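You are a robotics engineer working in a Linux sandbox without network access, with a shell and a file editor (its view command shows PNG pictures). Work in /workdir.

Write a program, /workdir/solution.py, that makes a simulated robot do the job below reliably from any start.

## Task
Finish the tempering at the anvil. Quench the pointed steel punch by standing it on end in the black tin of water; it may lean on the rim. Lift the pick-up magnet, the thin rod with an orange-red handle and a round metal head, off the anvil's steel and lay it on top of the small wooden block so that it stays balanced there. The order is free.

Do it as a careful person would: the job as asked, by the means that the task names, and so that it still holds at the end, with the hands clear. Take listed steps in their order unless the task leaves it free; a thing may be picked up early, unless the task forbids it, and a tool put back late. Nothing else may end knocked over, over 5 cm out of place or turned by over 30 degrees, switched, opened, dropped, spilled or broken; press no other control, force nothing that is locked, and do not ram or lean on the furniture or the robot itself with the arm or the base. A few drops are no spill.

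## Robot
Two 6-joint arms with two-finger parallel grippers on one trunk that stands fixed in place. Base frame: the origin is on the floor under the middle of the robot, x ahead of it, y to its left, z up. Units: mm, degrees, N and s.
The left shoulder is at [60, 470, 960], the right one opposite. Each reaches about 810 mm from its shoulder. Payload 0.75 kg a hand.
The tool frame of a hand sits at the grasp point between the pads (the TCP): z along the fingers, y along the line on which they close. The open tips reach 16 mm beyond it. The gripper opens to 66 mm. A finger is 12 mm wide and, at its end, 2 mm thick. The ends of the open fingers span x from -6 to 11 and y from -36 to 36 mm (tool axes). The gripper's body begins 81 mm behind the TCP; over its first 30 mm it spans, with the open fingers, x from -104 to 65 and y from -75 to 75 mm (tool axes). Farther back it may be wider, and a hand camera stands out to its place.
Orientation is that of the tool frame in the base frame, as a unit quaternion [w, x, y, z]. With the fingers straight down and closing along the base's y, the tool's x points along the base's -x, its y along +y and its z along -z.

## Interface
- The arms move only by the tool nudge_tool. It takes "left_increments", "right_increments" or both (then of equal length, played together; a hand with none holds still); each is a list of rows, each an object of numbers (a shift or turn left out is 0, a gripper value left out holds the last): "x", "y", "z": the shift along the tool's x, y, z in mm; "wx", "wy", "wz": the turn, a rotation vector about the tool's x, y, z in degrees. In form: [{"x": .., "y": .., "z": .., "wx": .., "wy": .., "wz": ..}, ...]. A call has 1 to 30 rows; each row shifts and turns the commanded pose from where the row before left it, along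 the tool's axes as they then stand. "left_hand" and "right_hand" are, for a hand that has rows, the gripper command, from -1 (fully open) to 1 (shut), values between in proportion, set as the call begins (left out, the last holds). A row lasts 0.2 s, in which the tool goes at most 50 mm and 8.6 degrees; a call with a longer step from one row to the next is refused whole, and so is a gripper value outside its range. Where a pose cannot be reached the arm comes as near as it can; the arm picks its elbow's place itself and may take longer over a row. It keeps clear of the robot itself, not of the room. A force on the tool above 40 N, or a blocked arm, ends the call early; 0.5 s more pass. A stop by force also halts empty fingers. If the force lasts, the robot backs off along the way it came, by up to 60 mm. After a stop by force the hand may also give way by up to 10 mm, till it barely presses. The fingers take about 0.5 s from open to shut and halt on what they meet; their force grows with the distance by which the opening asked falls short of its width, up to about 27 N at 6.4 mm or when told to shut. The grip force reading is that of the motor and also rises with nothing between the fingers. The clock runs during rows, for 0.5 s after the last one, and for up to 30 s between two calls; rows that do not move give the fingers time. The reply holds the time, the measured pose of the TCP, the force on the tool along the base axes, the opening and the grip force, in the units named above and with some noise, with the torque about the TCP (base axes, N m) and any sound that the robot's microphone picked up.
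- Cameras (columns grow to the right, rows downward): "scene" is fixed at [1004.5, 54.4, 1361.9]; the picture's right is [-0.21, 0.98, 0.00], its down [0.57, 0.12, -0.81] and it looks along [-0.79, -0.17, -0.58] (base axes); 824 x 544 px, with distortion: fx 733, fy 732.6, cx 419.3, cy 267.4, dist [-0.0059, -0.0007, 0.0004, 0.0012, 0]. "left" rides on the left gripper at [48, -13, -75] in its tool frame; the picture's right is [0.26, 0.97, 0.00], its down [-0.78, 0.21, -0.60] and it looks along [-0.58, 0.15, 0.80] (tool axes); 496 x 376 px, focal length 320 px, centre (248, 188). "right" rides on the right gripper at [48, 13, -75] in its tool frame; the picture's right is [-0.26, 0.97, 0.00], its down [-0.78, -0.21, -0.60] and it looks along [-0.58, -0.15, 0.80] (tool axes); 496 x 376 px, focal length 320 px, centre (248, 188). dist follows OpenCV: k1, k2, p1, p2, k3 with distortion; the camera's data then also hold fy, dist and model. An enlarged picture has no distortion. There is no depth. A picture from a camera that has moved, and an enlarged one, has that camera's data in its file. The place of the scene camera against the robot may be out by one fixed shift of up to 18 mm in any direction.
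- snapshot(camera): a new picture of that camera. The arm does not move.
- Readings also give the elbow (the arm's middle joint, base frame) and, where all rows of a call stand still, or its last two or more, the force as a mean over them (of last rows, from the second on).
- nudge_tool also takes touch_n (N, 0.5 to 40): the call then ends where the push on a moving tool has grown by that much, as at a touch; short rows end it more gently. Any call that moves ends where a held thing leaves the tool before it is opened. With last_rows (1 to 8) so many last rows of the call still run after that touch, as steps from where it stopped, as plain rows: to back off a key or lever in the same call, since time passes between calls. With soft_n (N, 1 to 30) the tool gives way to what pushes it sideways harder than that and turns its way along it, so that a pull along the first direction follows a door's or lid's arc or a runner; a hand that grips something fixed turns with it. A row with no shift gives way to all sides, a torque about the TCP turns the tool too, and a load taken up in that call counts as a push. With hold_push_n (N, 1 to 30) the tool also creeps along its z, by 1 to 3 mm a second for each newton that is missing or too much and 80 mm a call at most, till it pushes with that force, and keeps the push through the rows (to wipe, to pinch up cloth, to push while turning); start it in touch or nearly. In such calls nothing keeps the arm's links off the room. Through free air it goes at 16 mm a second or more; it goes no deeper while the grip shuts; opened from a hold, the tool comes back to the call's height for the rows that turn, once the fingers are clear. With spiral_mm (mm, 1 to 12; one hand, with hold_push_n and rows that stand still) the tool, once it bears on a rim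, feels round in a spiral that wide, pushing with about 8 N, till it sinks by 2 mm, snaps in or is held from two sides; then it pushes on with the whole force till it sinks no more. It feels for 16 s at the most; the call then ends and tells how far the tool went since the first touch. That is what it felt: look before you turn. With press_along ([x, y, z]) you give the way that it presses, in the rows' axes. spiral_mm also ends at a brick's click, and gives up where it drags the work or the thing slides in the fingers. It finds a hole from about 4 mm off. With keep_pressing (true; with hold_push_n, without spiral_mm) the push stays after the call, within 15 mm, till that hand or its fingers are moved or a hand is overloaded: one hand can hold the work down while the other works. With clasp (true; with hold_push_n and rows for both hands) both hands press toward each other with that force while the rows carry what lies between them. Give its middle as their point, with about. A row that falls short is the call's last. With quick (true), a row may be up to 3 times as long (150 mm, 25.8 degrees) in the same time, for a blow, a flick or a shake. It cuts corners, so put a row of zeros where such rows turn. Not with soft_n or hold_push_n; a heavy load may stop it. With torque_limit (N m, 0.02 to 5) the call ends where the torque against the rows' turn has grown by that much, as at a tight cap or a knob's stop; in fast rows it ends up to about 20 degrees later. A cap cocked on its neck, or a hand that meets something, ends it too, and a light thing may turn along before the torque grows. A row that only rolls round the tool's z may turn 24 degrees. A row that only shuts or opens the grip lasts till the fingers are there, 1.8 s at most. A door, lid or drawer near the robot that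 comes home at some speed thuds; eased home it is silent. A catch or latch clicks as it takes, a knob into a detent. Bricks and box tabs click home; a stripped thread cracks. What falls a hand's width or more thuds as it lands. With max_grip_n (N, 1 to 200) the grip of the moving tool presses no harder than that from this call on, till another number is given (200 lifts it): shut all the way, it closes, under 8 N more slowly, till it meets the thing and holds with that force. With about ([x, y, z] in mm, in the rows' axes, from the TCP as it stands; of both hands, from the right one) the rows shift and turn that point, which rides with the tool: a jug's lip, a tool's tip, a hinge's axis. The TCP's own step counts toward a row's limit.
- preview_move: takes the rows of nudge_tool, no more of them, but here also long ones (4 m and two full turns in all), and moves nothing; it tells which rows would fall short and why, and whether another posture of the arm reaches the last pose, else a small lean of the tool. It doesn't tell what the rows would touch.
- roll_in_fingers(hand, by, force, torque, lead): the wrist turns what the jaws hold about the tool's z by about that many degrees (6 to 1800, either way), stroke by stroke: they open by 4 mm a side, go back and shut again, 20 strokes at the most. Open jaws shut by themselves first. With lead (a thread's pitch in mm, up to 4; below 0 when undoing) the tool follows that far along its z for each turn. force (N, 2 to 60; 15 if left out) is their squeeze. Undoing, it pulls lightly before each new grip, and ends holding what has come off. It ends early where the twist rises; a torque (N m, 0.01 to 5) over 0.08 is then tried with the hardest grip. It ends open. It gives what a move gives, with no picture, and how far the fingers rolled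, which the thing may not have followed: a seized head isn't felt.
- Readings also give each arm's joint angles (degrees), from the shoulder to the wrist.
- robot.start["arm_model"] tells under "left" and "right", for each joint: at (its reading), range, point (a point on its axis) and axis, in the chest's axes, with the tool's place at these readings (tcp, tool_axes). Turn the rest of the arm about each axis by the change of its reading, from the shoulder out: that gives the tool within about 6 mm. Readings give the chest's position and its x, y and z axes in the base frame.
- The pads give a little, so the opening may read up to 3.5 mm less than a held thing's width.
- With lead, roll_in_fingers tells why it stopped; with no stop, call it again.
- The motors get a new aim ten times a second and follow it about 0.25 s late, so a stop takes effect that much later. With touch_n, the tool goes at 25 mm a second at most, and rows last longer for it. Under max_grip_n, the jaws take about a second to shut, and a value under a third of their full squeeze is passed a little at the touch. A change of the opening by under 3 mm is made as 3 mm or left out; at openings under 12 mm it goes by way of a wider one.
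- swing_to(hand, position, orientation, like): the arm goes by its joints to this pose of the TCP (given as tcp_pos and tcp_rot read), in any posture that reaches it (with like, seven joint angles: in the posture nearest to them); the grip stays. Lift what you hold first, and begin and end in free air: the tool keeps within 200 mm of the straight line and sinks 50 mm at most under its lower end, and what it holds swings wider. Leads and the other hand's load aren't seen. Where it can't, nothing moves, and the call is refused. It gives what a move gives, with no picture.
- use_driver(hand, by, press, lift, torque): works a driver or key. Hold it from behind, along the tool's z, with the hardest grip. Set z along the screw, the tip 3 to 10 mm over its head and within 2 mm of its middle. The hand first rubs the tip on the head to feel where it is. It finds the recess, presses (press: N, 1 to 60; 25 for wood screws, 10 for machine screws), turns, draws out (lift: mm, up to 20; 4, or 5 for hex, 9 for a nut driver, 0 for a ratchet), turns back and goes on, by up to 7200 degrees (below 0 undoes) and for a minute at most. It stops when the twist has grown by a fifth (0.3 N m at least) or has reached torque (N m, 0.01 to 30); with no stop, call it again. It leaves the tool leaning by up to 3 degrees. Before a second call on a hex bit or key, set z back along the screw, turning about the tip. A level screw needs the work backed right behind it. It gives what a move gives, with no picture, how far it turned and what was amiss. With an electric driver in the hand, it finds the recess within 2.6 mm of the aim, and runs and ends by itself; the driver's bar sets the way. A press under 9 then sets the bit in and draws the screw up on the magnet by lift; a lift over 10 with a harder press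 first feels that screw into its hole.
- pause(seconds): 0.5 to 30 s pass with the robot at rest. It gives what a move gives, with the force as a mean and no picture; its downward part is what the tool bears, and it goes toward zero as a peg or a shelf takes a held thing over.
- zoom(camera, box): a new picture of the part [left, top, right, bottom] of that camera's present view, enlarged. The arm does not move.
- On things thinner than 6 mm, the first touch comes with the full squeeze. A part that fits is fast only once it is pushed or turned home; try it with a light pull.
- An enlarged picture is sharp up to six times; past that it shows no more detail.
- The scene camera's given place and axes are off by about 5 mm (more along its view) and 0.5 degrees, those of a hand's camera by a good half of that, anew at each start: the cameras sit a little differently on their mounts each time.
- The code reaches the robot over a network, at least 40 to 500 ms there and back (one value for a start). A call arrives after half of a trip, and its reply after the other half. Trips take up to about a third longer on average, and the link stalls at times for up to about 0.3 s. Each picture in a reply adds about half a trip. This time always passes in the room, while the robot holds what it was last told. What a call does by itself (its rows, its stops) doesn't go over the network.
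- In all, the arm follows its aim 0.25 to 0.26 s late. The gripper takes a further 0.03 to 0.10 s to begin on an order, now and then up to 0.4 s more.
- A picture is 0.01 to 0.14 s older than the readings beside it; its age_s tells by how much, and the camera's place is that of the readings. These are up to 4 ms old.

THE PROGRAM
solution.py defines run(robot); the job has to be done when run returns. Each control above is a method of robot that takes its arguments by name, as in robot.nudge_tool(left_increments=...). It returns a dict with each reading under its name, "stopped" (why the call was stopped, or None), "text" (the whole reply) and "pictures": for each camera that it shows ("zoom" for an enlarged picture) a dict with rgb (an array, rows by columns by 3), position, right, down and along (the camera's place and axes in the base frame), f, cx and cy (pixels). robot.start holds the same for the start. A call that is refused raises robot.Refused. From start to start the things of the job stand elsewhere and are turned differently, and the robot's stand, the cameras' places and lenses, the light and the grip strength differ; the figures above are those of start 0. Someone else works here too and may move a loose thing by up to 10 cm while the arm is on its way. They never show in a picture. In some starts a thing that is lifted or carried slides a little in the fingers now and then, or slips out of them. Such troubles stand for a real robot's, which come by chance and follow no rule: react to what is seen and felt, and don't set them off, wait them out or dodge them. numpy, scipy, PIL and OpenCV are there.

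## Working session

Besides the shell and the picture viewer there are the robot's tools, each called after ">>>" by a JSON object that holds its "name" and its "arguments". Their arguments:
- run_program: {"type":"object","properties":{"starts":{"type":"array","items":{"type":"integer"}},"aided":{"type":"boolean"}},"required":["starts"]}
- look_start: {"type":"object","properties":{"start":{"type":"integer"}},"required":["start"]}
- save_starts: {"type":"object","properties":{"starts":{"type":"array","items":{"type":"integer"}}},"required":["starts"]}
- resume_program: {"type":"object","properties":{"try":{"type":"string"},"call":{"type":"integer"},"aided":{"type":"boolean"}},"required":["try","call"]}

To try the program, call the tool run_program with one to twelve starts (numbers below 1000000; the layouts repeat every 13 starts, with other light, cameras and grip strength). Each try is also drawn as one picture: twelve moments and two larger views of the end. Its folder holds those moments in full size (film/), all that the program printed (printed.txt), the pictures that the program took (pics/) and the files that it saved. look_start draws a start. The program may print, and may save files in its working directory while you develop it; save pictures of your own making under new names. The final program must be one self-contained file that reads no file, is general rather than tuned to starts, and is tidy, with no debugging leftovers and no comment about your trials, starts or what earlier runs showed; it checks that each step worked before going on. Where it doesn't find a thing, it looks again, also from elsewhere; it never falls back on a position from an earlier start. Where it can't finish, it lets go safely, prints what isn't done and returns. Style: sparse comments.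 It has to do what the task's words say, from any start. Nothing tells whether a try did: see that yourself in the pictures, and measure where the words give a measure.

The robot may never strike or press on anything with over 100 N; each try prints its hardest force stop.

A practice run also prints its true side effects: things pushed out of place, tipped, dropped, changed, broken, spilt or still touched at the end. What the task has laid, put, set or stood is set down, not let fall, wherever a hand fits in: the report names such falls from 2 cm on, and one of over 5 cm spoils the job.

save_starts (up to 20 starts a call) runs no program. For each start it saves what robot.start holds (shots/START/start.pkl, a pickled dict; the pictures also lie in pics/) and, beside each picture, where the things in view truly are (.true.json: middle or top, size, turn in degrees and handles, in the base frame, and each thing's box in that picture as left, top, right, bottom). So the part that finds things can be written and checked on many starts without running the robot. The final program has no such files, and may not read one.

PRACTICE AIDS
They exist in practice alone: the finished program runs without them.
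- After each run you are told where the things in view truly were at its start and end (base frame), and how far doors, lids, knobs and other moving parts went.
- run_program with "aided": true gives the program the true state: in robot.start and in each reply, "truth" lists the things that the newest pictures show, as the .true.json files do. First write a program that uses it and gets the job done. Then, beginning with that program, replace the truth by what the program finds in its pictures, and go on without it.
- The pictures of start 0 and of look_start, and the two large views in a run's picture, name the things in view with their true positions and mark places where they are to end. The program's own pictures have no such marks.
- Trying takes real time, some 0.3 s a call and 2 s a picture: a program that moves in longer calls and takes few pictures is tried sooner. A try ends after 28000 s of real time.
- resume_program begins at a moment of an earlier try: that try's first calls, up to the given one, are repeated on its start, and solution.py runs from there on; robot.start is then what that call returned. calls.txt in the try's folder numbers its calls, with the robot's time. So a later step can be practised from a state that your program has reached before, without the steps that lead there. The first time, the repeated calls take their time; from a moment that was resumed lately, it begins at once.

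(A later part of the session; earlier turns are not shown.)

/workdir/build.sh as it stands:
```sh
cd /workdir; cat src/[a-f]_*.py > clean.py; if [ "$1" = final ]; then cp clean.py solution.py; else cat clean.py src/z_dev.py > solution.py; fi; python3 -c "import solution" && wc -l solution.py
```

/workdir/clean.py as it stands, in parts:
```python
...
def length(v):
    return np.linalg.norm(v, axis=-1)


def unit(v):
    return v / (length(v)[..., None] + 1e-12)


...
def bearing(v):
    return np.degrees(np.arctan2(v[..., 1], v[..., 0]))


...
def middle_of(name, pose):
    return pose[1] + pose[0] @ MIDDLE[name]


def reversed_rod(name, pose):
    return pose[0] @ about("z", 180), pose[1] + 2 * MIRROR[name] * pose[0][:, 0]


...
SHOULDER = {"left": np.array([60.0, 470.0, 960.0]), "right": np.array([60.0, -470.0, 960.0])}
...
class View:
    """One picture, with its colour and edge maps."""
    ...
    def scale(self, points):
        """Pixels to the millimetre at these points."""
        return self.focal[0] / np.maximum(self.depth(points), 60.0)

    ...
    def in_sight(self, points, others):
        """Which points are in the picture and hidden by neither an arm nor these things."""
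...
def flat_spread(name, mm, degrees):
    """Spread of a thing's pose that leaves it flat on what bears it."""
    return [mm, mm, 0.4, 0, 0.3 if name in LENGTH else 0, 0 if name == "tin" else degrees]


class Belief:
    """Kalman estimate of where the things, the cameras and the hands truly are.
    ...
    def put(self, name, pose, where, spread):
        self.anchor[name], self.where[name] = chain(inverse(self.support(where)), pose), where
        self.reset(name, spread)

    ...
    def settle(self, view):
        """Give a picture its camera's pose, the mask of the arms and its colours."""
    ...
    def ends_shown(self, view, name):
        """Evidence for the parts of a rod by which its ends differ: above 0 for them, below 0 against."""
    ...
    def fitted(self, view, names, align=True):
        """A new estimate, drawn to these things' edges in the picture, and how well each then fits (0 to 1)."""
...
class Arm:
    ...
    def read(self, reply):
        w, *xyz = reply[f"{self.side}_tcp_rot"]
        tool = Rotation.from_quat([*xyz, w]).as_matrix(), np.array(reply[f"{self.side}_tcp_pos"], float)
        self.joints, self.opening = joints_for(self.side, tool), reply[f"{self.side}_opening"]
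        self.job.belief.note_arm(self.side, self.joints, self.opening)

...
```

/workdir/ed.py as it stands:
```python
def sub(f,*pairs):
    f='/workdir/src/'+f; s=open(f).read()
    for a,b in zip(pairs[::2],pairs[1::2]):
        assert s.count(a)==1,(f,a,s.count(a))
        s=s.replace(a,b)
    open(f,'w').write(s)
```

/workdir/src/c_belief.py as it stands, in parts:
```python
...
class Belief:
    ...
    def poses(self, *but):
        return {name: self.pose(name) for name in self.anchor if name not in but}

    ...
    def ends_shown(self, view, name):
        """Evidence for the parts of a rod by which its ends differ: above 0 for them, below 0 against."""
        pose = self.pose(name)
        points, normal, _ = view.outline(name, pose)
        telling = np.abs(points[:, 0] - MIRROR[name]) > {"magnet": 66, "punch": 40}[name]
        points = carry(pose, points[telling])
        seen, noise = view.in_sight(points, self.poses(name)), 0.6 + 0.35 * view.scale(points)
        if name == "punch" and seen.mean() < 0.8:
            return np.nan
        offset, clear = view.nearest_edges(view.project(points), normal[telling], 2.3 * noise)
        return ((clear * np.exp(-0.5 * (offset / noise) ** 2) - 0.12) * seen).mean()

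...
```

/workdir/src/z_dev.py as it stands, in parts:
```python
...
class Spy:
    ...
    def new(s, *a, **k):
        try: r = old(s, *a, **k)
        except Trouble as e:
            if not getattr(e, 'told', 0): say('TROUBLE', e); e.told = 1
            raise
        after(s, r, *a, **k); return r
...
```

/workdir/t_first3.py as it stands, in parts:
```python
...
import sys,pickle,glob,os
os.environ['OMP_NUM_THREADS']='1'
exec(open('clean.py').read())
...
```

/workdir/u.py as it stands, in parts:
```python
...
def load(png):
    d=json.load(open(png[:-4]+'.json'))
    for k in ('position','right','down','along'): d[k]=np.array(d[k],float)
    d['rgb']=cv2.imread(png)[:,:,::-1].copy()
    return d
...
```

```bash
cd /workdir; python3 - <<'E'
from PIL import Image, ImageDraw
d='runs/029_start865089/pics/'
fs=['007_zoom','011_right','016_right','030_right','035_right','046_right','051_right','052_zoom','059_left','060_zoom','066_left','077_left']
S=Image.new('RGB',(496*3,350*4))
for i,f in enumerate(fs):
    im=Image.open(d+f+'.png').convert('RGB'); im.thumbnail((496,350)); ImageDraw.Draw(im).text((4,4),f,fill='yellow'); S.paste(im,(496*(i%3),350*(i//3)))
S.save('v/ends.png')
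E
cat ov.py; ls runs/030_start865089/pics | grep png | tail -3
```

```text
# overlay beliefs on a run's pictures: python3 ov.py RUN k1 k2 ... -> v/ov.png
import sys,pickle
exec(open('clean.py').read())
run=sys.argv[1]; log=pickle.load(open(f'runs/{run}/log.pkl','rb')); views=pickle.load(open(f'runs/{run}/views.pkl','rb'))
pics=[r['pictures'] for _,_,r in log if r['pictures']]
out=[]
for k in map(int,sys.argv[2:]):
    kk,cam,pose,P,b=next(v for v in views if v[0]==k); p=pics[k-1]; p=p.get('zoom') or p[cam]
    v=View(cam,p); v.pose=pose; img=np.ascontiguousarray(p['rgb'][...,::-1]).copy(); s=640/img.shape[1]; img=cv2.resize(img,None,fx=s,fy=s,interpolation=cv2.INTER_CUBIC if s>1 else cv2.INTER_AREA)
    for n,ps in P.items():
        if v.depth(middle_of(n,ps))<30: continue
        for u in v.project(carry(ps,v.outline(n,ps)[0]))[::2]: cv2.circle(img,tuple(((u+.5)*s).astype(int).tolist()),1,(0,255,0),-1)
    cv2.putText(img,f'#{k} {cam}',(5,18),0,.6,(0,255,255),2); out.append(np.pad(img,((0,max(0,486-len(img))),(0,0),(0,0)))[:486])
if len(out)%2 and len(out)>1: out.append(0*out[0])
cv2.imwrite('v/ov.png',out[0] if len(out)==1 else np.vstack([np.hstack(out[i:i+2]) for i in range(0,len(out),2)]))
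109_zoom.png
110_zoom.png
111_zoom.png
```

View /workdir/v/ends.png

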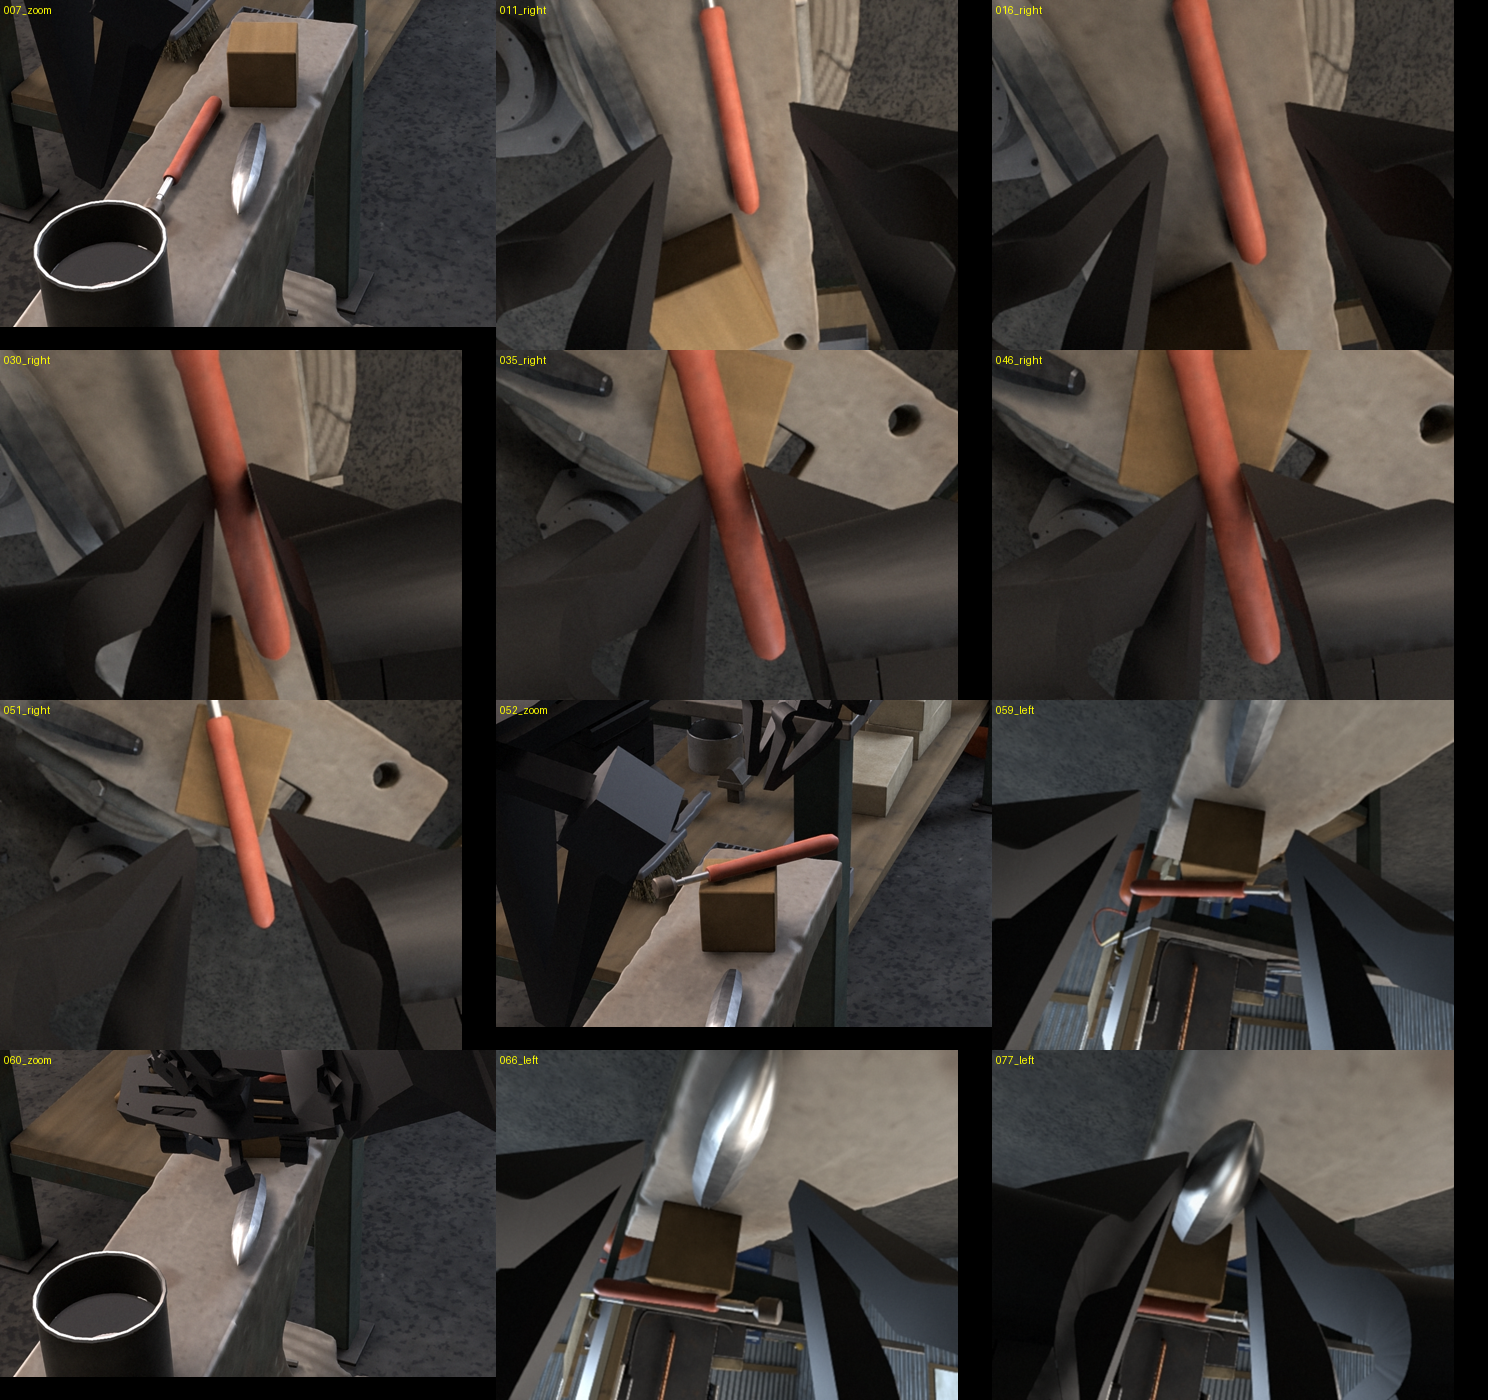

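```bash
cd /workdir; ls runs | sed 's/_.*//' | uniq -c | tr '\n' ' '; python3 - <<'E'
import pickle
log=pickle.load(open('runs/030_start865089/log.pkl','rb'))
print([t for t in log[0][2]['truth'] if 'punch' in t['name']])
print([t for t in log[-1][2]['truth'] if 'punch' in t['name']])
log=pickle.load(open('runs/030_start530944/log.pkl','rb'))
print([t for t in log[0][2]['truth'] if 'punch' in t['name']])
print([t for t in log[-1][2]['truth'] if 'punch' in t['name']])
E
cat t_point.py | head -40
```

```text
      1 002       1 003       1 004       1 005       4 008       1 009       1 010       2 011       6 012       8 013      10 014      12 015       8 016      10 017      12 018      12 019      12 020      10 021      12 022       3 023      12 024      12 025       6 026       6 027      12 028      12 029       2 030 [{'name': 'stout centre punch', 'centre': [492.0, -43.0, 731.0], 'size': [116.0, 22.0, 22.0], 'yaw': 106.0, 'tilt': 0, 'foot_top_z': [720.0, 742.0]}]
[{'name': 'stout centre punch', 'centre': [519.0, 167.0, 781.0], 'size': [116.0, 22.0, 22.0], 'yaw': 66.0, 'tilt': 71, 'foot_top_z': [721.0, 840.0]}]
[{'name': 'stout centre punch', 'centre': [445.0, -70.0, 731.0], 'size': [116.0, 22.0, 22.0], 'yaw': 90.0, 'tilt': 0, 'foot_top_z': [720.0, 742.0]}]
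[{'name': 'stout centre punch', 'centre': [505.0, 43.0, 779.0], 'size': [116.0, 22.0, 22.0], 'yaw': 119.0, 'tilt': 72, 'foot_top_z': [721.0, 838.0]}]
import sys,pickle,glob
exec(open('clean.py').read())
def head(b,v,pose):
    t=copy.deepcopy(b); t.put('punch',pose,'anvil',flat_spread('punch',5,3)); t,fit=t.fitted(v,['punch'],align=False)
    if not fit: return None
    pose=t.pose('punch'); pts,nor,main=v.outline('punch',pose)
    keep=np.abs(pts[:,0]-58)>40; P=carry(pose,pts[keep]); seen=v.in_sight(P,t.poses('punch'))
    sc=v.scale(P); noise=0.6+0.35*sc; off,clear=v.nearest_edges(v.project(P),nor[keep],2.3*noise)
    return fit['punch'],seen.mean(),((clear*np.exp(-.5*(off/noise)**2)-.25)*seen).mean()
for d in sorted(sum([glob.glob(f'runs/{p}*') for p in sys.argv[1:]],[])):
    log=pickle.load(open(d+'/log.pkl','rb')); views=pickle.load(open(d+'/views.pkl','rb')); pics=[r['pictures'] for _,_,r in log if r['pictures']]; out=d[5:]; n=0; S=np.zeros(2)
    yaw=next(t['yaw'] for _,_,r in log for t in r.get('truth') or [] if t['name']=='stout centre punch')
    for k,cam,pose,P,st in views:
        b=Belief(); b.__dict__.update(st)
        if b.where.get('punch') in SHOULDER: break
        if b.where.get('punch')!='anvil' or (cam=='scene' and k not in(2,4)): continue
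        p=pics[k-1]; v=View(cam,p.get('zoom') or p[cam]); b.settle(v); T=b.pose('punch'); F=T[0]@about('z',180),T[1]+116*T[0][:,0]
        if np.cos(np.radians(bearing(T[0][:,0])-yaw))<0: T,F=F,T
        a,c=head(b,v,T),head(b,v,F)
        if a and c: out+=' %s:%.0f/%.0f'%(cam[0],100*(a[0]-c[0]),100*(a[2]-c[2]))
    print(out,flush=True)
```

```bash
cd /workdir; cat > t_ends.py <<'E'
import sys,pickle,glob,os
os.environ['OMP_NUM_THREADS']='1'
exec(open('clean.py').read())
cv2.setNumThreads(1)
rows=[]
for d in sorted(sum([glob.glob(f'runs/{p}*') for p in sys.argv[2:]],[])):
    if not os.path.exists(d+'/views.pkl'): continue
    log=pickle.load(open(d+'/log.pkl','rb')); views=pickle.load(open(d+'/views.pkl','rb')); pics=[r['pictures'] for _,_,r in log if r['pictures']]
    truth=[]; cur=None
    for _,_,r in log:
        for t in r.get('truth') or []:
            if t['name']=='stout centre punch': cur=t
        if r['pictures']: truth.append(cur)
    held=False
    for k,cam,pose,P,st in views:
        b=Belief(); b.__dict__.update(st); t=truth[k-1]
        held|=b.where.get('punch') in SHOULDER
        if b.where.get('punch')!='anvil' or t is None: continue
        T=b.pose('punch')
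        if length(T[1]+58*T[0][:,0]-t['centre'])>30: continue
        p=pics[k-1]; v=View(cam,p.get('zoom') or p[cam]); b.settle(v); F=reversed_rod('punch',T)
        right=np.cos(np.radians(bearing(T[0][:,0])-t['yaw']))>0
        if not right: T,F=F,T
        ev=[];fits=[]
        for q in (T,F):
            tr=copy.deepcopy(b); tr.put('punch',q,'anvil',flat_spread('punch',5,3)); tr,fit=tr.fitted(v,['punch'],align=False)
            ev.append(tr.ends_shown(v,'punch')); fits.append(fit.get('punch',np.nan))
        m=T[1]+58*T[0][:,0]; ray=unit(m-v.pose[1])
        rows.append(dict(run=d[5:],k=k,cam=cam,zoom='zoom' in p,ev=ev,fits=fits,right=right,held=held,cos=ray@T[0][:,0],scale=v.scale(m),down=-ray[2]))
pickle.dump(rows,open(sys.argv[1],'wb'))
E
(python3 t_ends.py /tmp/e1.pkl 017 018 019 020 021 2>&1 | tail -3) & (python3 t_ends.py /tmp/e2.pkl 022 023 024 025 026 027 030 2>&1 | tail -3); wait
cat > t_ends2.py <<'E'
import pickle,numpy as np,collections
R=pickle.load(open('/tmp/e1.pkl','rb'))+pickle.load(open('/tmp/e2.pkl','rb'))
print(len(R), len({r['run'] for r in R}))
for r in R: r['d']=r['ev'][0]-r['ev'][1]
for cam in ('first','scene','hand'):
  for lo,hi in ((-1,-.75),(-.75,-.6),(-.6,-.3),(-.3,.3),(.3,.6),(.6,.75),(.75,1)):
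    S=[r for r in R if ('hand' if r['cam']!='scene' else 'scene' if r['zoom'] else 'first')==cam and lo<r['cos']<=hi]
    d=np.array([r['d'] for r in S]); n=len(d); d=d[np.isfinite(d)]
    if len(d): print(cam,lo,hi,n,len(d),np.percentile(d,[0,2,10,50,90]).round(2),'neg',(d<0).sum())
last={}
for r in R: last[r['run']]=r['right']
print('wrong at last', [k for k,v in last.items() if not v])
print([ (r['run'],r['k'],r['cam'][0],round(r['d'],2),round(r['cos'],2)) for r in R if r['d']<-.04])
E
python3 t_ends2.py
```

```text
2903 109
first -1 -0.75 2 2 [-0.03 -0.03 -0.02  0.01  0.03] neg 1
first -0.75 -0.6 10 8 [0.07 0.08 0.13 0.21 0.32] neg 0
first -0.6 -0.3 27 25 [-0.17 -0.13 -0.02  0.16  0.3 ] neg 4
first -0.3 0.3 24 24 [-0.05 -0.03  0.04  0.21  0.27] neg 1
first 0.3 0.6 33 29 [-0.01  0.01  0.01  0.16  0.22] neg 1
first 0.6 0.75 10 10 [0.05 0.06 0.08 0.12 0.17] neg 0
scene -1 -0.75 21 12 [-0.16 -0.16 -0.16 -0.08 -0.01] neg 11
scene -0.75 -0.6 120 50 [0.02 0.1  0.13 0.22 0.28] neg 0
scene -0.6 -0.3 511 233 [0.03 0.06 0.15 0.26 0.34] neg 0
scene -0.3 0.3 364 197 [0.08 0.14 0.22 0.28 0.37] neg 0
scene 0.3 0.6 401 152 [0.14 0.17 0.23 0.27 0.36] neg 0
scene 0.6 0.75 92 58 [0.04 0.09 0.15 0.22 0.27] neg 0
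hand -1 -0.75 46 6 [0.09 0.09 0.09 0.12 0.15] neg 0
hand -0.3 0.3 350 105 [0.07 0.19 0.26 0.35 0.42] neg 0
hand 0.3 0.6 423 22 [0.21 0.22 0.23 0.32 0.38] neg 0
hand 0.6 0.75 196 4 [0.22 0.23 0.23 0.28 0.39] neg 0
hand 0.75 1 149 3 [0.12 0.12 0.12 0.13 0.16] neg 0
wrong at last ['020_start160', '030_start865089']
[('020_start160', 3, 's', np.float64(-0.07), np.float64(-0.8)), ('020_start160', 4, 's', np.float64(-0.11), np.float64(-0.8)), ('020_start160', 6, 's', np.float64(-0.06), np.float64(-0.8)), ('020_start160', 8, 's', np.float64(-0.06), np.float64(-0.8)), ('020_start160', 13, 's', np.float64(-0.08), np.float64(-0.81)), ('024_start178', 1, 's', np.float64(-0.05), np.float64(-0.29)), ('025_start186', 1, 's', np.float64(-0.09), np.float64(-0.43)), ('025_start186', 6, 's', np.float64(-0.17), np.float64(-0.43)), ('030_start865089', 2, 's', np.float64(-0.14), np.float64(-0.79)), ('030_start865089', 3, 's', np.float64(-0.16), np.float64(-0.79)), ('030_start865089', 6, 's', np.float64(-0.09), np.float64(-0.79)), ('030_start865089', 8, 's', np.float64(-0.07), np.float64(-0.79)), ('030_start865089', 10, 's', np.float64(-0.16), np.float64(-0.79))]
```

```bash
cd /workdir; cat >> t_ends2.py <<'E'
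for cam in ('first','scene','hand'):
    S=[r for r in R if ('hand' if r['cam']!='scene' else 'scene' if r['zoom'] else 'first')==cam and np.isfinite(r['d'])]
    print(cam,'scale',np.percentile([r['scale'] for r in S],[0,2,10,50,90,100]).round(2))
for lo,hi in ((0,.8),(.8,1),(1,1.2),(1.2,1.5),(1.5,9)):
    d=np.array([r['d'] for r in R if lo<r['scale']<=hi and abs(r['cos'])<.6 and np.isfinite(r['d'])])
    if len(d): print(lo,hi,len(d),np.percentile(d,[0,2,10,50]).round(2))
for lo,hi in ((-.75,-.7),(-.7,-.65),(-.65,-.6),(-.6,-.5)):
    d=np.array([r['d'] for r in R if lo<r['cos']<=hi and r['zoom'] and np.isfinite(r['d'])])
    if len(d): print(lo,hi,len(d),np.percentile(d,[0,2,10,50]).round(2))
E
python3 t_ends2.py | tail -12
sed -e "s/t\['name'\]=='stout centre punch': cur=t/t['name']=='magnet handle': cur=t/" -e "s/'punch'/'magnet'/g" -e "s/58\*T/60.5*T/g" -e "s/right=np.cos.*/right=T[0][:,0]@t['axis']>0/" t_ends.py > t_endsm.py
(python3 t_endsm.py /tmp/m1.pkl 017 018 019 020 021 2>&1 | tail -3) & (python3 t_endsm.py /tmp/m2.pkl 022 023 024 025 026 027 030 2>&1 | tail -3); wait; sed 's#/tmp/e#/tmp/m#g' t_ends2.py > /tmp/t.py; python3 /tmp/t.py | cut -c1-900
```

```text
first scale [0.56 0.57 0.61 0.8  0.91 0.96]
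scene scale [0.85 1.02 1.32 1.98 2.   2.2 ]
hand scale [0.99 1.04 1.14 1.71 1.85 2.45]
0 0.8 36 [-0.05 -0.02  0.01  0.16]
0.8 1 54 [-0.17 -0.08  0.02  0.2 ]
1 1.2 36 [0.05 0.06 0.13 0.27]
1.2 1.5 61 [0.03 0.06 0.14 0.25]
1.5 9 600 [0.03 0.12 0.21 0.28]
-0.75 -0.7 10 [0.12 0.13 0.16 0.21]
-0.7 -0.65 14 [0.02 0.04 0.15 0.28]
-0.65 -0.6 26 [0.11 0.11 0.14 0.2 ]
-0.6 -0.5 43 [0.03 0.07 0.13 0.26]
958 109
first -1 -0.75 2 2 [0.17 0.17 0.18 0.21 0.25] neg 0
first -0.75 -0.6 7 7 [0.22 0.22 0.22 0.37 0.48] neg 0
first -0.6 -0.3 30 30 [0.24 0.25 0.26 0.43 0.53] neg 0
first -0.3 0.3 18 18 [0.13 0.15 0.21 0.34 0.44] neg 0
first 0.3 0.6 43 43 [0.06 0.12 0.16 0.23 0.38] neg 0
first 0.6 0.75 8 8 [0.07 0.07 0.07 0.19 0.31] neg 0
scene -1 -0.75 14 14 [0.04 0.04 0.05 0.24 0.28] neg 0
scene -0.75 -0.6 34 34 [0.08 0.08 0.17 0.41 0.5 ] neg 0
scene -0.6 -0.3 149 149 [0.15 0.19 0.26 0.41 0.49] neg 0
scene -0.3 0.3 91 91 [0.08 0.1  0.18 0.33 0.48] neg 0
scene 0.3 0.6 231 231 [0.   0.   0.11 0.26 0.44] neg 0
scene 0.6 0.75 64 64 [-0.1  -0.08 -0.04  0.2   0.38] neg 11
hand -1 -0.75 22 22 [0.   0.   0.02 0.11 0.17] neg 0
hand -0.75 -0.6 17 17 [-0.01 -0.01 -0.    0.11  0.12] neg 2
hand -0.6 -0.3 66 66 [0.   0.   0.07 0.16 0.27] neg 0
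hand -0.3 0.3 88 88 [-0.07 -0.02  0.04  0.07  0.29] neg 4
hand 0.3 0.6 66 66 [-0.01  0.    0.12  0.28  0.4 ] neg 2
hand 0.6 0.75 8 8 [-0.08 -0.08 -0.07  0.26  0.4 ] neg 3
wrong at last []
[('025_start192', 14, 's', np.float64(-0.08), np.float64(0.66)), ('025_start192', 16, 's', np.float64(-0.04), np.float64(0.66)), ('025_start192', 22, 'r', np.float64(-0.06), np.float64(0.63)), ('025_start192', 23, 's', np.float64(-0.1), np.float64(0.66)), ('025_start192', 27, 's', np.float64(-0.05), np.float64(0.66)), ('025_start192', 43, 's', np.float64(-0.05), np.float64(0.65)), ('025_start192', 44, 's', np.float64(-0.04), np.float64(0.65)), ('025_start192', 45, 'r', np.float64(-0.07), np.float64(-0.26)), ('025_start192', 53, 'r', np.float64(-0.08), np.float64(0.73)), ('025_start192', 55, 's', np.float64(-0.08), np.float64(0.66))]
first scale [0.58 0.6  0.66 0.83 0.93 0.99]
scene scale [0.9  1.09 1.4  2.   2.09 2.44]
hand scale [1.   1.28 1.67 2.31 3.15 4.24]
0 0.8 30 [0.16 0.16 0.18 0.23]
0.8 1 63 [0.06 0.13 0.18 0.37]
1 1.2 19 [0.09 0.11 0.19 0.27]
1.2 1.5 50 [-0.07  0.03  0.19  0.36]
1.5 9 620 [-0.03  0.    0.07  0.28]
-0.75 -0.7 10 [0.08 0.08 0.08 0.31]
-0.65 -0.6 24 [0.24 0.28 0.35 0.41]
-0.6 -0.5 34 [0.15 0.17 0.26 0.43]
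```

```bash
cd /workdir; python3 - <<'E'
from ed import sub
sub('c_belief.py', """        seen, noise = view.in_sight(points, self.poses(name)), 0.6 + 0.35 * view.scale(points)
        if name == "punch" and seen.mean() < 0.8:
            return np.nan
""", """        seen, scale = view.in_sight(points, self.poses(name)), view.scale(points)
        end_on = abs(unit(middle_of(name, pose) - view.pose[1]) @ pose[0][:, 0]) > 0.65
        # The punch's ends are told apart only where both show, large and from the side.
        if name == "punch" and (seen.mean() < 0.8 or scale.mean() < 1 or end_on):
            return np.nan
        noise = 0.6 + 0.35 * scale
""")
E
sh build.sh; cat > t_way.py <<'E'
# which way up the punch ended, from the dev logs
import pickle,glob,sys,numpy as np
for d in sorted(glob.glob(f'runs/{sys.argv[1]}*')):
    log=pickle.load(open(d+'/log.pkl','rb')); T={}
    for _,_,r in log:
        for t in r.get('truth') or []: T[t['name']]=t
    p,t=T['stout centre punch'],T['old tin']; off=np.array(p['centre'][:2])-t['centre'][:2]; y=np.radians(p['yaw'])
    L=[l for l in open(d+'/dev.txt') if 'look#' in l]; txt=open(d+'/dev.txt').read()
    first=txt.split('grip')[0]
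    print(d[5:], 'along %.0f'%(off@[np.cos(y),np.sin(y)]), 'tilt',p['tilt'], 'looks before first grip',first.count('look#'), 'hand', first.count(' right ')+first.count(' left '), [l.split('lead')[1].split()[1] for l in first.split('\n') if 'lead' in l])
E
```

```text
1576 solution.py
```

>>> {"name": "run_program", "arguments": {"starts": [865089,160,2006,2019,2032,2045,2058,2009,2022,2004,2011,2014], "aided": true}}

```text
start 865089: the program ran to its end; ended at 339 s after 135 calls; force stops 0; side effects: none; picture: runs/031_start865089/film.png
truly, at the start (base frame, mm): stout centre punch middle [492.0, -43.0, 731.0], turned 106.0 degrees; old tin middle [507.0, 152.0, 764.0], turned -170.0 degrees; pick-up magnet middle [548.0, -11.0, 728.0], turned 6.0 degrees; timber block middle [532.0, -168.0, 750.0], turned 110.0 degrees; magnet handle middle [555.0, -67.0, 728.0], slid to 85.0 (shut 0.0, open 85.0); gas forge plug middle [562.0, -505.0, 930.0], turned 90.0 degrees
truly, at the end (base frame, mm): stout centre punch middle [496.0, 135.0, 779.0], turned 44.0 degrees; old tin middle [507.0, 148.0, 764.0], turned -168.0 degrees; pick-up magnet middle [547.0, -149.0, 788.0], turned -40.0 degrees; timber block middle [532.0, -168.0, 750.0], turned 110.0 degrees; gas forge plug middle [562.0, -505.0, 930.0], turned 90.0 degrees; magnet handle middle [510.0, -193.0, 788.0], slid to 85.0 (shut 0.0, open 85.0); gas forge cord middle [665.0, -531.0, 820.0]; magnet inner tube middle [529.0, -171.0, 788.0], slid to 74.0 (shut 0.0, open 74.0)
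truly, parts that move: magnet handle slides from 0 (shut) to 85 (open) mm: 85 at the start, 85 to 85 on the way, 85 at the end; magnet inner tube slides from 0 (shut) to 74 (open) mm: 74 at the start, 74 to 74 on the way, 74 at the end
The magnet is in its place.
The punch is in its place.

start 160: the program ran to its end; ended at 240 s after 124 calls; force stops 0; side effects: none; picture: runs/031_start160/film.png
truly, at the start (base frame, mm): stout centre punch middle [492.0, -43.0, 731.0], turned 106.0 degrees; old tin middle [507.0, 152.0, 764.0], turned -170.0 degrees; pick-up magnet middle [548.0, -11.0, 728.0], turned 6.0 degrees; timber block middle [532.0, -168.0, 750.0], turned 110.0 degrees; magnet handle middle [555.0, -67.0, 728.0], slid to 85.0 (shut 0.0, open 85.0); gas forge plug middle [562.0, -505.0, 930.0], turned 90.0 degrees
truly, at the end (base frame, mm): stout centre punch middle [499.0, 127.0, 781.0], turned 44.0 degrees; old tin middle [509.0, 146.0, 764.0], turned -170.0 degrees; pick-up magnet middle [549.0, -148.0, 788.0], turned -40.0 degrees; timber block middle [532.0, -168.0, 750.0], turned 110.0 degrees; gas forge plug middle [562.0, -505.0, 930.0], turned 90.0 degrees; magnet handle middle [513.0, -192.0, 788.0], slid to 85.0 (shut 0.0, open 85.0); gas forge cord middle [665.0, -531.0, 820.0]; magnet inner tube middle [531.0, -170.0, 788.0], slid to 74.0 (shut 0.0, open 74.0)
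truly, parts that move: magnet handle slides from 0 (shut) to 85 (open) mm: 85 at the start, 85 to 85 on the way, 85 at the end; magnet inner tube slides from 0 (shut) to 74 (open) mm: 74 at the start, 74 to 74 on the way, 74 at the end
The magnet is in its place.
The punch is in its place.

start 2006: the program ran to its end; ended at 264 s after 136 calls; force stops 0; side effects: none; picture: runs/031_start2006/film.png
truly, at the start (base frame, mm): stout centre punch middle [492.0, -43.0, 731.0], turned 106.0 degrees; old tin middle [507.0, 152.0, 764.0], turned -170.0 degrees; pick-up magnet middle [548.0, -10.0, 728.0], turned 6.0 degrees; timber block middle [532.0, -168.0, 750.0], turned 110.0 degrees; magnet handle middle [555.0, -67.0, 728.0], slid to 85.0 (shut 0.0, open 85.0)
truly, at the end (base frame, mm): stout centre punch middle [499.0, 128.0, 781.0], turned 46.0 degrees; old tin middle [508.0, 148.0, 764.0], turned -167.0 degrees; pick-up magnet middle [556.0, -153.0, 788.0], turned -60.0 degrees; timber block middle [532.0, -168.0, 750.0], turned 110.0 degrees; magnet handle middle [506.0, -182.0, 788.0], slid to 85.0 (shut 0.0, open 85.0); gas forge cord middle [665.0, -530.0, 820.0]; magnet inner tube middle [531.0, -167.0, 788.0], slid to 74.0 (shut 0.0, open 74.0)
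truly, parts that move: magnet handle slides from 0 (shut) to 85 (open) mm: 85 at the start, 85 to 85 on the way, 85 at the end; magnet inner tube slides from 0 (shut) to 74 (open) mm: 74 at the start, 74 to 74 on the way, 74 at the end
the magnet has moved
The magnet is in its place.
The punch is in its place.

start 2019: the program ran to its end; ended at 241 s after 119 calls; force stops 0; side effects: none; picture: runs/031_start2019/film.png
truly, at the start (base frame, mm): stout centre punch middle [492.0, -43.0, 731.0], turned 106.0 degrees; old tin middle [507.0, 152.0, 764.0], turned -170.0 degrees; pick-up magnet middle [548.0, -11.0, 728.0], turned 6.0 degrees; timber block middle [532.0, -168.0, 750.0], turned 110.0 degrees; magnet handle middle [555.0, -67.0, 728.0], slid to 85.0 (shut 0.0, open 85.0); gas forge plug middle [562.0, -505.0, 930.0], turned 90.0 degrees
truly, at the end (base frame, mm): stout centre punch middle [498.0, 132.0, 780.0], turned 53.0 degrees; old tin middle [508.0, 150.0, 764.0], turned -170.0 degrees; pick-up magnet middle [549.0, -149.0, 788.0], turned -40.0 degrees; timber block middle [532.0, -168.0, 750.0], turned 110.0 degrees; gas forge plug middle [562.0, -505.0, 930.0], turned 90.0 degrees; magnet handle middle [511.0, -193.0, 788.0], slid to 85.0 (shut 0.0, open 85.0); magnet inner tube middle [530.0, -171.0, 788.0], slid to 74.0 (shut 0.0, open 74.0)
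truly, parts that move: magnet handle slides from 0 (shut) to 85 (open) mm: 85 at the start, 85 to 85 on the way, 85 at the end; magnet inner tube slides from 0 (shut) to 74 (open) mm: 74 at the start, 74 to 74 on the way, 74 at the end
The magnet is in its place.
The punch is in its place.

start 2032: the program ran to its end; ended at 262 s after 119 calls; force stops 0; side effects: none; picture: runs/031_start2032/film.png
truly, at the start (base frame, mm): stout centre punch middle [492.0, -43.0, 731.0], turned 106.0 degrees; old tin middle [507.0, 152.0, 764.0], turned -170.0 degrees; pick-up magnet middle [548.0, -10.0, 728.0], turned 6.0 degrees; timber block middle [532.0, -168.0, 750.0], turned 110.0 degrees; magnet handle middle [555.0, -67.0, 728.0], slid to 85.0 (shut 0.0, open 85.0); magnet inner tube middle [552.0, -39.0, 728.0], slid to 74.0 (shut 0.0, open 74.0)
truly, at the end (base frame, mm): stout centre punch middle [492.0, 133.0, 781.0], turned 47.0 degrees; old tin middle [506.0, 149.0, 764.0], turned -170.0 degrees; pick-up magnet middle [547.0, -151.0, 788.0], turned -40.0 degrees; timber block middle [532.0, -168.0, 750.0], turned 110.0 degrees; gas forge plug middle [562.0, -505.0, 930.0], turned 90.0 degrees; magnet handle middle [510.0, -195.0, 788.0], slid to 85.0 (shut 0.0, open 85.0); magnet inner tube middle [528.0, -173.0, 788.0], slid to 74.0 (shut 0.0, open 74.0)
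truly, parts that move: magnet handle slides from 0 (shut) to 85 (open) mm: 85 at the start, 85 to 85 on the way, 85 at the end; magnet inner tube slides from 0 (shut) to 74 (open) mm: 74 at the start, 74 to 74 on the way, 74 at the end
The magnet is in its place.
The punch is in its place.

start 2045: the program ran to its end; ended at 327 s after 150 calls; force stops 0; side effects: none; picture: runs/031_start2045/film.png
truly, at the start (base frame, mm): stout centre punch middle [492.0, -43.0, 731.0], turned 106.0 degrees; old tin middle [507.0, 152.0, 764.0], turned -170.0 degrees; pick-up magnet middle [548.0, -10.0, 728.0], turned 6.0 degrees; timber block middle [532.0, -168.0, 750.0], turned 110.0 degrees; magnet handle middle [555.0, -67.0, 728.0], slid to 85.0 (shut 0.0, open 85.0)
truly, at the end (base frame, mm): stout centre punch middle [514.0, 142.0, 770.0], turned 37.0 degrees; old tin middle [509.0, 147.0, 764.0], turned -166.0 degrees; pick-up magnet middle [553.0, -149.0, 788.0], turned -40.0 degrees; timber block middle [532.0, -168.0, 750.0], turned 110.0 degrees; magnet handle middle [517.0, -193.0, 788.0], slid to 85.0 (shut 0.0, open 85.0); magnet inner tube middle [535.0, -171.0, 788.0], slid to 74.0 (shut 0.0, open 74.0)
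truly, parts that move: magnet handle slides from 0 (shut) to 85 (open) mm: 85 at the start, 85 to 85 on the way, 85 at the end; magnet inner tube slides from 0 (shut) to 74 (open) mm: 74 at the start, 74 to 74 on the way, 74 at the end
the punch can't be made out
The magnet is in its place.
The punch is in its place.

start 2058: the program ran to its end; ended at 303 s after 126 calls; force stops 0; side effects: none; picture: runs/031_start2058/film.png
truly, at the start (base frame, mm): stout centre punch middle [492.0, -43.0, 731.0], turned 106.0 degrees; old tin middle [507.0, 152.0, 764.0], turned -170.0 degrees; pick-up magnet middle [548.0, -10.0, 728.0], turned 6.0 degrees; timber block middle [532.0, -168.0, 750.0], turned 110.0 degrees; magnet handle middle [555.0, -67.0, 728.0], slid to 85.0 (shut 0.0, open 85.0); magnet inner tube middle [552.0, -39.0, 728.0], slid to 74.0 (shut 0.0, open 74.0)
truly, at the end (base frame, mm): stout centre punch middle [501.0, 127.0, 780.0], turned 44.0 degrees; old tin middle [508.0, 147.0, 764.0], turned -166.0 degrees; pick-up magnet middle [548.0, -148.0, 788.0], turned -40.0 degrees; timber block middle [532.0, -168.0, 750.0], turned 110.0 degrees; magnet handle middle [512.0, -192.0, 788.0], slid to 85.0 (shut 0.0, open 85.0); magnet inner tube middle [530.0, -170.0, 788.0], slid to 74.0 (shut 0.0, open 74.0); gas forge cord middle [665.0, -530.0, 820.0]
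truly, parts that move: magnet handle slides from 0 (shut) to 85 (open) mm: 85 at the start, 85 to 85 on the way, 85 at the end; magnet inner tube slides from 0 (shut) to 74 (open) mm: 74 at the start, 74 to 74 on the way, 74 at the end
The magnet is in its place.
The punch is in its place.

start 2009: the program ran to its end; ended at 231 s after 119 calls; force stops 0; side effects: none; picture: runs/031_start2009/film.png
truly, at the start (base frame, mm): stout centre punch middle [495.0, 69.0, 731.0], turned 101.0 degrees; old tin middle [500.0, 205.0, 764.0], turned 169.0 degrees; pick-up magnet middle [548.0, 39.0, 728.0], turned 6.0 degrees; timber block middle [513.0, -110.0, 750.0], turned 146.0 degrees; magnet handle middle [555.0, -17.0, 728.0], slid to 85.0 (shut 0.0, open 85.0); magnet inner tube middle [552.0, 11.0, 728.0], slid to 74.0 (shut 0.0, open 74.0); gas forge plug middle [562.0, -455.0, 930.0], turned 90.0 degrees
truly, at the end (base frame, mm): stout centre punch middle [483.0, 189.0, 781.0], turned 44.0 degrees; old tin middle [500.0, 204.0, 764.0], turned 170.0 degrees; pick-up magnet middle [509.0, -89.0, 788.0], turned 19.0 degrees; timber block middle [512.0, -110.0, 750.0], turned 146.0 degrees; gas forge plug middle [562.0, -455.0, 930.0], turned 90.0 degrees; gas forge cord middle [665.0, -481.0, 820.0]
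truly, parts that move: magnet handle slides from 0 (shut) to 85 (open) mm: 85 at the start, 85 to 85 on the way, 85 at the end; magnet inner tube slides from 0 (shut) to 74 (open) mm: 74 at the start, 74 to 74 on the way, 74 at the end
The magnet is in its place.
The punch is in its place.

start 2022: the program ran to its end; ended at 259 s after 118 calls; force stops 0; side effects: none; picture: runs/031_start2022/film.png
truly, at the start (base frame, mm): stout centre punch middle [495.0, 69.0, 731.0], turned 101.0 degrees; old tin middle [500.0, 205.0, 764.0], turned 169.0 degrees; pick-up magnet middle [548.0, 39.0, 728.0], turned 6.0 degrees; timber block middle [513.0, -110.0, 750.0], turned 146.0 degrees; magnet handle middle [555.0, -17.0, 728.0], slid to 85.0 (shut 0.0, open 85.0); magnet inner tube middle [552.0, 11.0, 728.0], slid to 74.0 (shut 0.0, open 74.0)
truly, at the end (base frame, mm): stout centre punch middle [487.0, 187.0, 781.0], turned 53.0 degrees; old tin middle [500.0, 205.0, 764.0], turned 169.0 degrees; pick-up magnet middle [498.0, -97.0, 788.0], turned 50.0 degrees; timber block middle [515.0, -108.0, 750.0], turned 145.0 degrees; gas forge cord middle [665.0, -481.0, 820.0]
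truly, parts that move: magnet handle slides from 0 (shut) to 85 (open) mm: 85 at the start, 85 to 85 on the way, 85 at the end; magnet inner tube slides from 0 (shut) to 74 (open) mm: 74 at the start, 74 to 74 on the way, 74 at the end
The magnet is in its place.
The punch is in its place.

start 2004: the program ran to its end; ended at 256 s after 124 calls; force stops 0; side effects: none; picture: runs/031_start2004/film.png
truly, at the start (base frame, mm): stout centre punch middle [432.0, -26.0, 731.0], turned -81.0 degrees; old tin middle [461.0, 133.0, 764.0], turned -47.0 degrees; pick-up magnet middle [498.0, -11.0, 728.0], turned 6.0 degrees; timber block middle [494.0, -261.0, 750.0], turned -31.0 degrees; magnet handle middle [505.0, -67.0, 728.0], slid to 85.0 (shut 0.0, open 85.0)
truly, at the end (base frame, mm): stout centre punch middle [449.0, 111.0, 781.0], turned 42.0 degrees; old tin middle [462.0, 129.0, 764.0], turned -48.0 degrees; pick-up magnet middle [497.0, -239.0, 788.0], turned 0.0 degrees; timber block middle [494.0, -261.0, 750.0], turned -31.0 degrees; gas forge plug middle [512.0, -505.0, 930.0], turned 90.0 degrees; magnet handle middle [496.0, -296.0, 788.0], slid to 85.0 (shut 0.0, open 85.0); magnet inner tube middle [496.0, -267.0, 788.0], slid to 74.0 (shut 0.0, open 74.0); gas forge cord middle [615.0, -531.0, 820.0]
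truly, parts that move: magnet handle slides from 0 (shut) to 85 (open) mm: 85 at the start, 85 to 85 on the way, 85 at the end; magnet inner tube slides from 0 (shut) to 74 (open) mm: 74 at the start, 74 to 74 on the way, 74 at the end
The magnet is in its place.
The punch is in its place.

start 2011: the program ran to its end; ended at 259 s after 118 calls; force stops 0; side effects: none; picture: runs/031_start2011/film.png
truly, at the start (base frame, mm): stout centre punch middle [499.0, -49.0, 731.0], turned -94.0 degrees; old tin middle [534.0, 133.0, 764.0], turned -129.0 degrees; pick-up magnet middle [548.0, -11.0, 728.0], turned 6.0 degrees; timber block middle [528.0, -246.0, 750.0], turned 173.0 degrees
truly, at the end (base frame, mm): stout centre punch middle [527.0, 114.0, 780.0], turned 73.0 degrees; old tin middle [534.0, 133.0, 764.0], turned -129.0 degrees; pick-up magnet middle [547.0, -230.0, 788.0], turned -50.0 degrees; timber block middle [528.0, -246.0, 750.0], turned 173.0 degrees; gas forge plug middle [562.0, -505.0, 930.0], turned 90.0 degrees; magnet handle middle [503.0, -267.0, 788.0], slid to 85.0 (shut 0.0, open 85.0); magnet inner tube middle [525.0, -248.0, 788.0], slid to 74.0 (shut 0.0, open 74.0); gas forge cord middle [665.0, -531.0, 820.0]
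truly, parts that move: magnet handle slides from 0 (shut) to 85 (open) mm: 85 at the start, 85 to 85 on the way, 85 at the end; magnet inner tube slides from 0 (shut) to 74 (open) mm: 74 at the start, 74 to 74 on the way, 74 at the end
The magnet is in its place.
The punch is in its place.

start 2014: the program ran to its end; ended at 262 s after 122 calls; force stops 0; side effects: none; picture: runs/031_start2014/film.png
truly, at the start (base frame, mm): stout centre punch middle [445.0, 30.0, 731.0], turned 90.0 degrees; old tin middle [450.0, 176.0, 764.0], turned 35.0 degrees; pick-up magnet middle [498.0, 39.0, 728.0], turned 6.0 degrees; timber block middle [533.0, -125.0, 750.0], turned 164.0 degrees; magnet handle middle [505.0, -17.0, 728.0], slid to 85.0 (shut 0.0, open 85.0)
truly, at the end (base frame, mm): stout centre punch middle [429.0, 165.0, 780.0], turned 4.0 degrees; old tin middle [448.0, 173.0, 764.0], turned 35.0 degrees; pick-up magnet middle [545.0, -102.0, 788.0], turned -30.0 degrees; timber block middle [533.0, -125.0, 750.0], turned 164.0 degrees; magnet handle middle [516.0, -152.0, 788.0], slid to 85.0 (shut 0.0, open 85.0)
truly, parts that move: magnet handle slides from 0 (shut) to 85 (open) mm: 85 at the start, 85 to 85 on the way, 85 at the end; magnet inner tube slides from 0 (shut) to 74 (open) mm: 74 at the start, 74 to 74 on the way, 74 at the end
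The magnet is in its place.
The punch is in its place.
```

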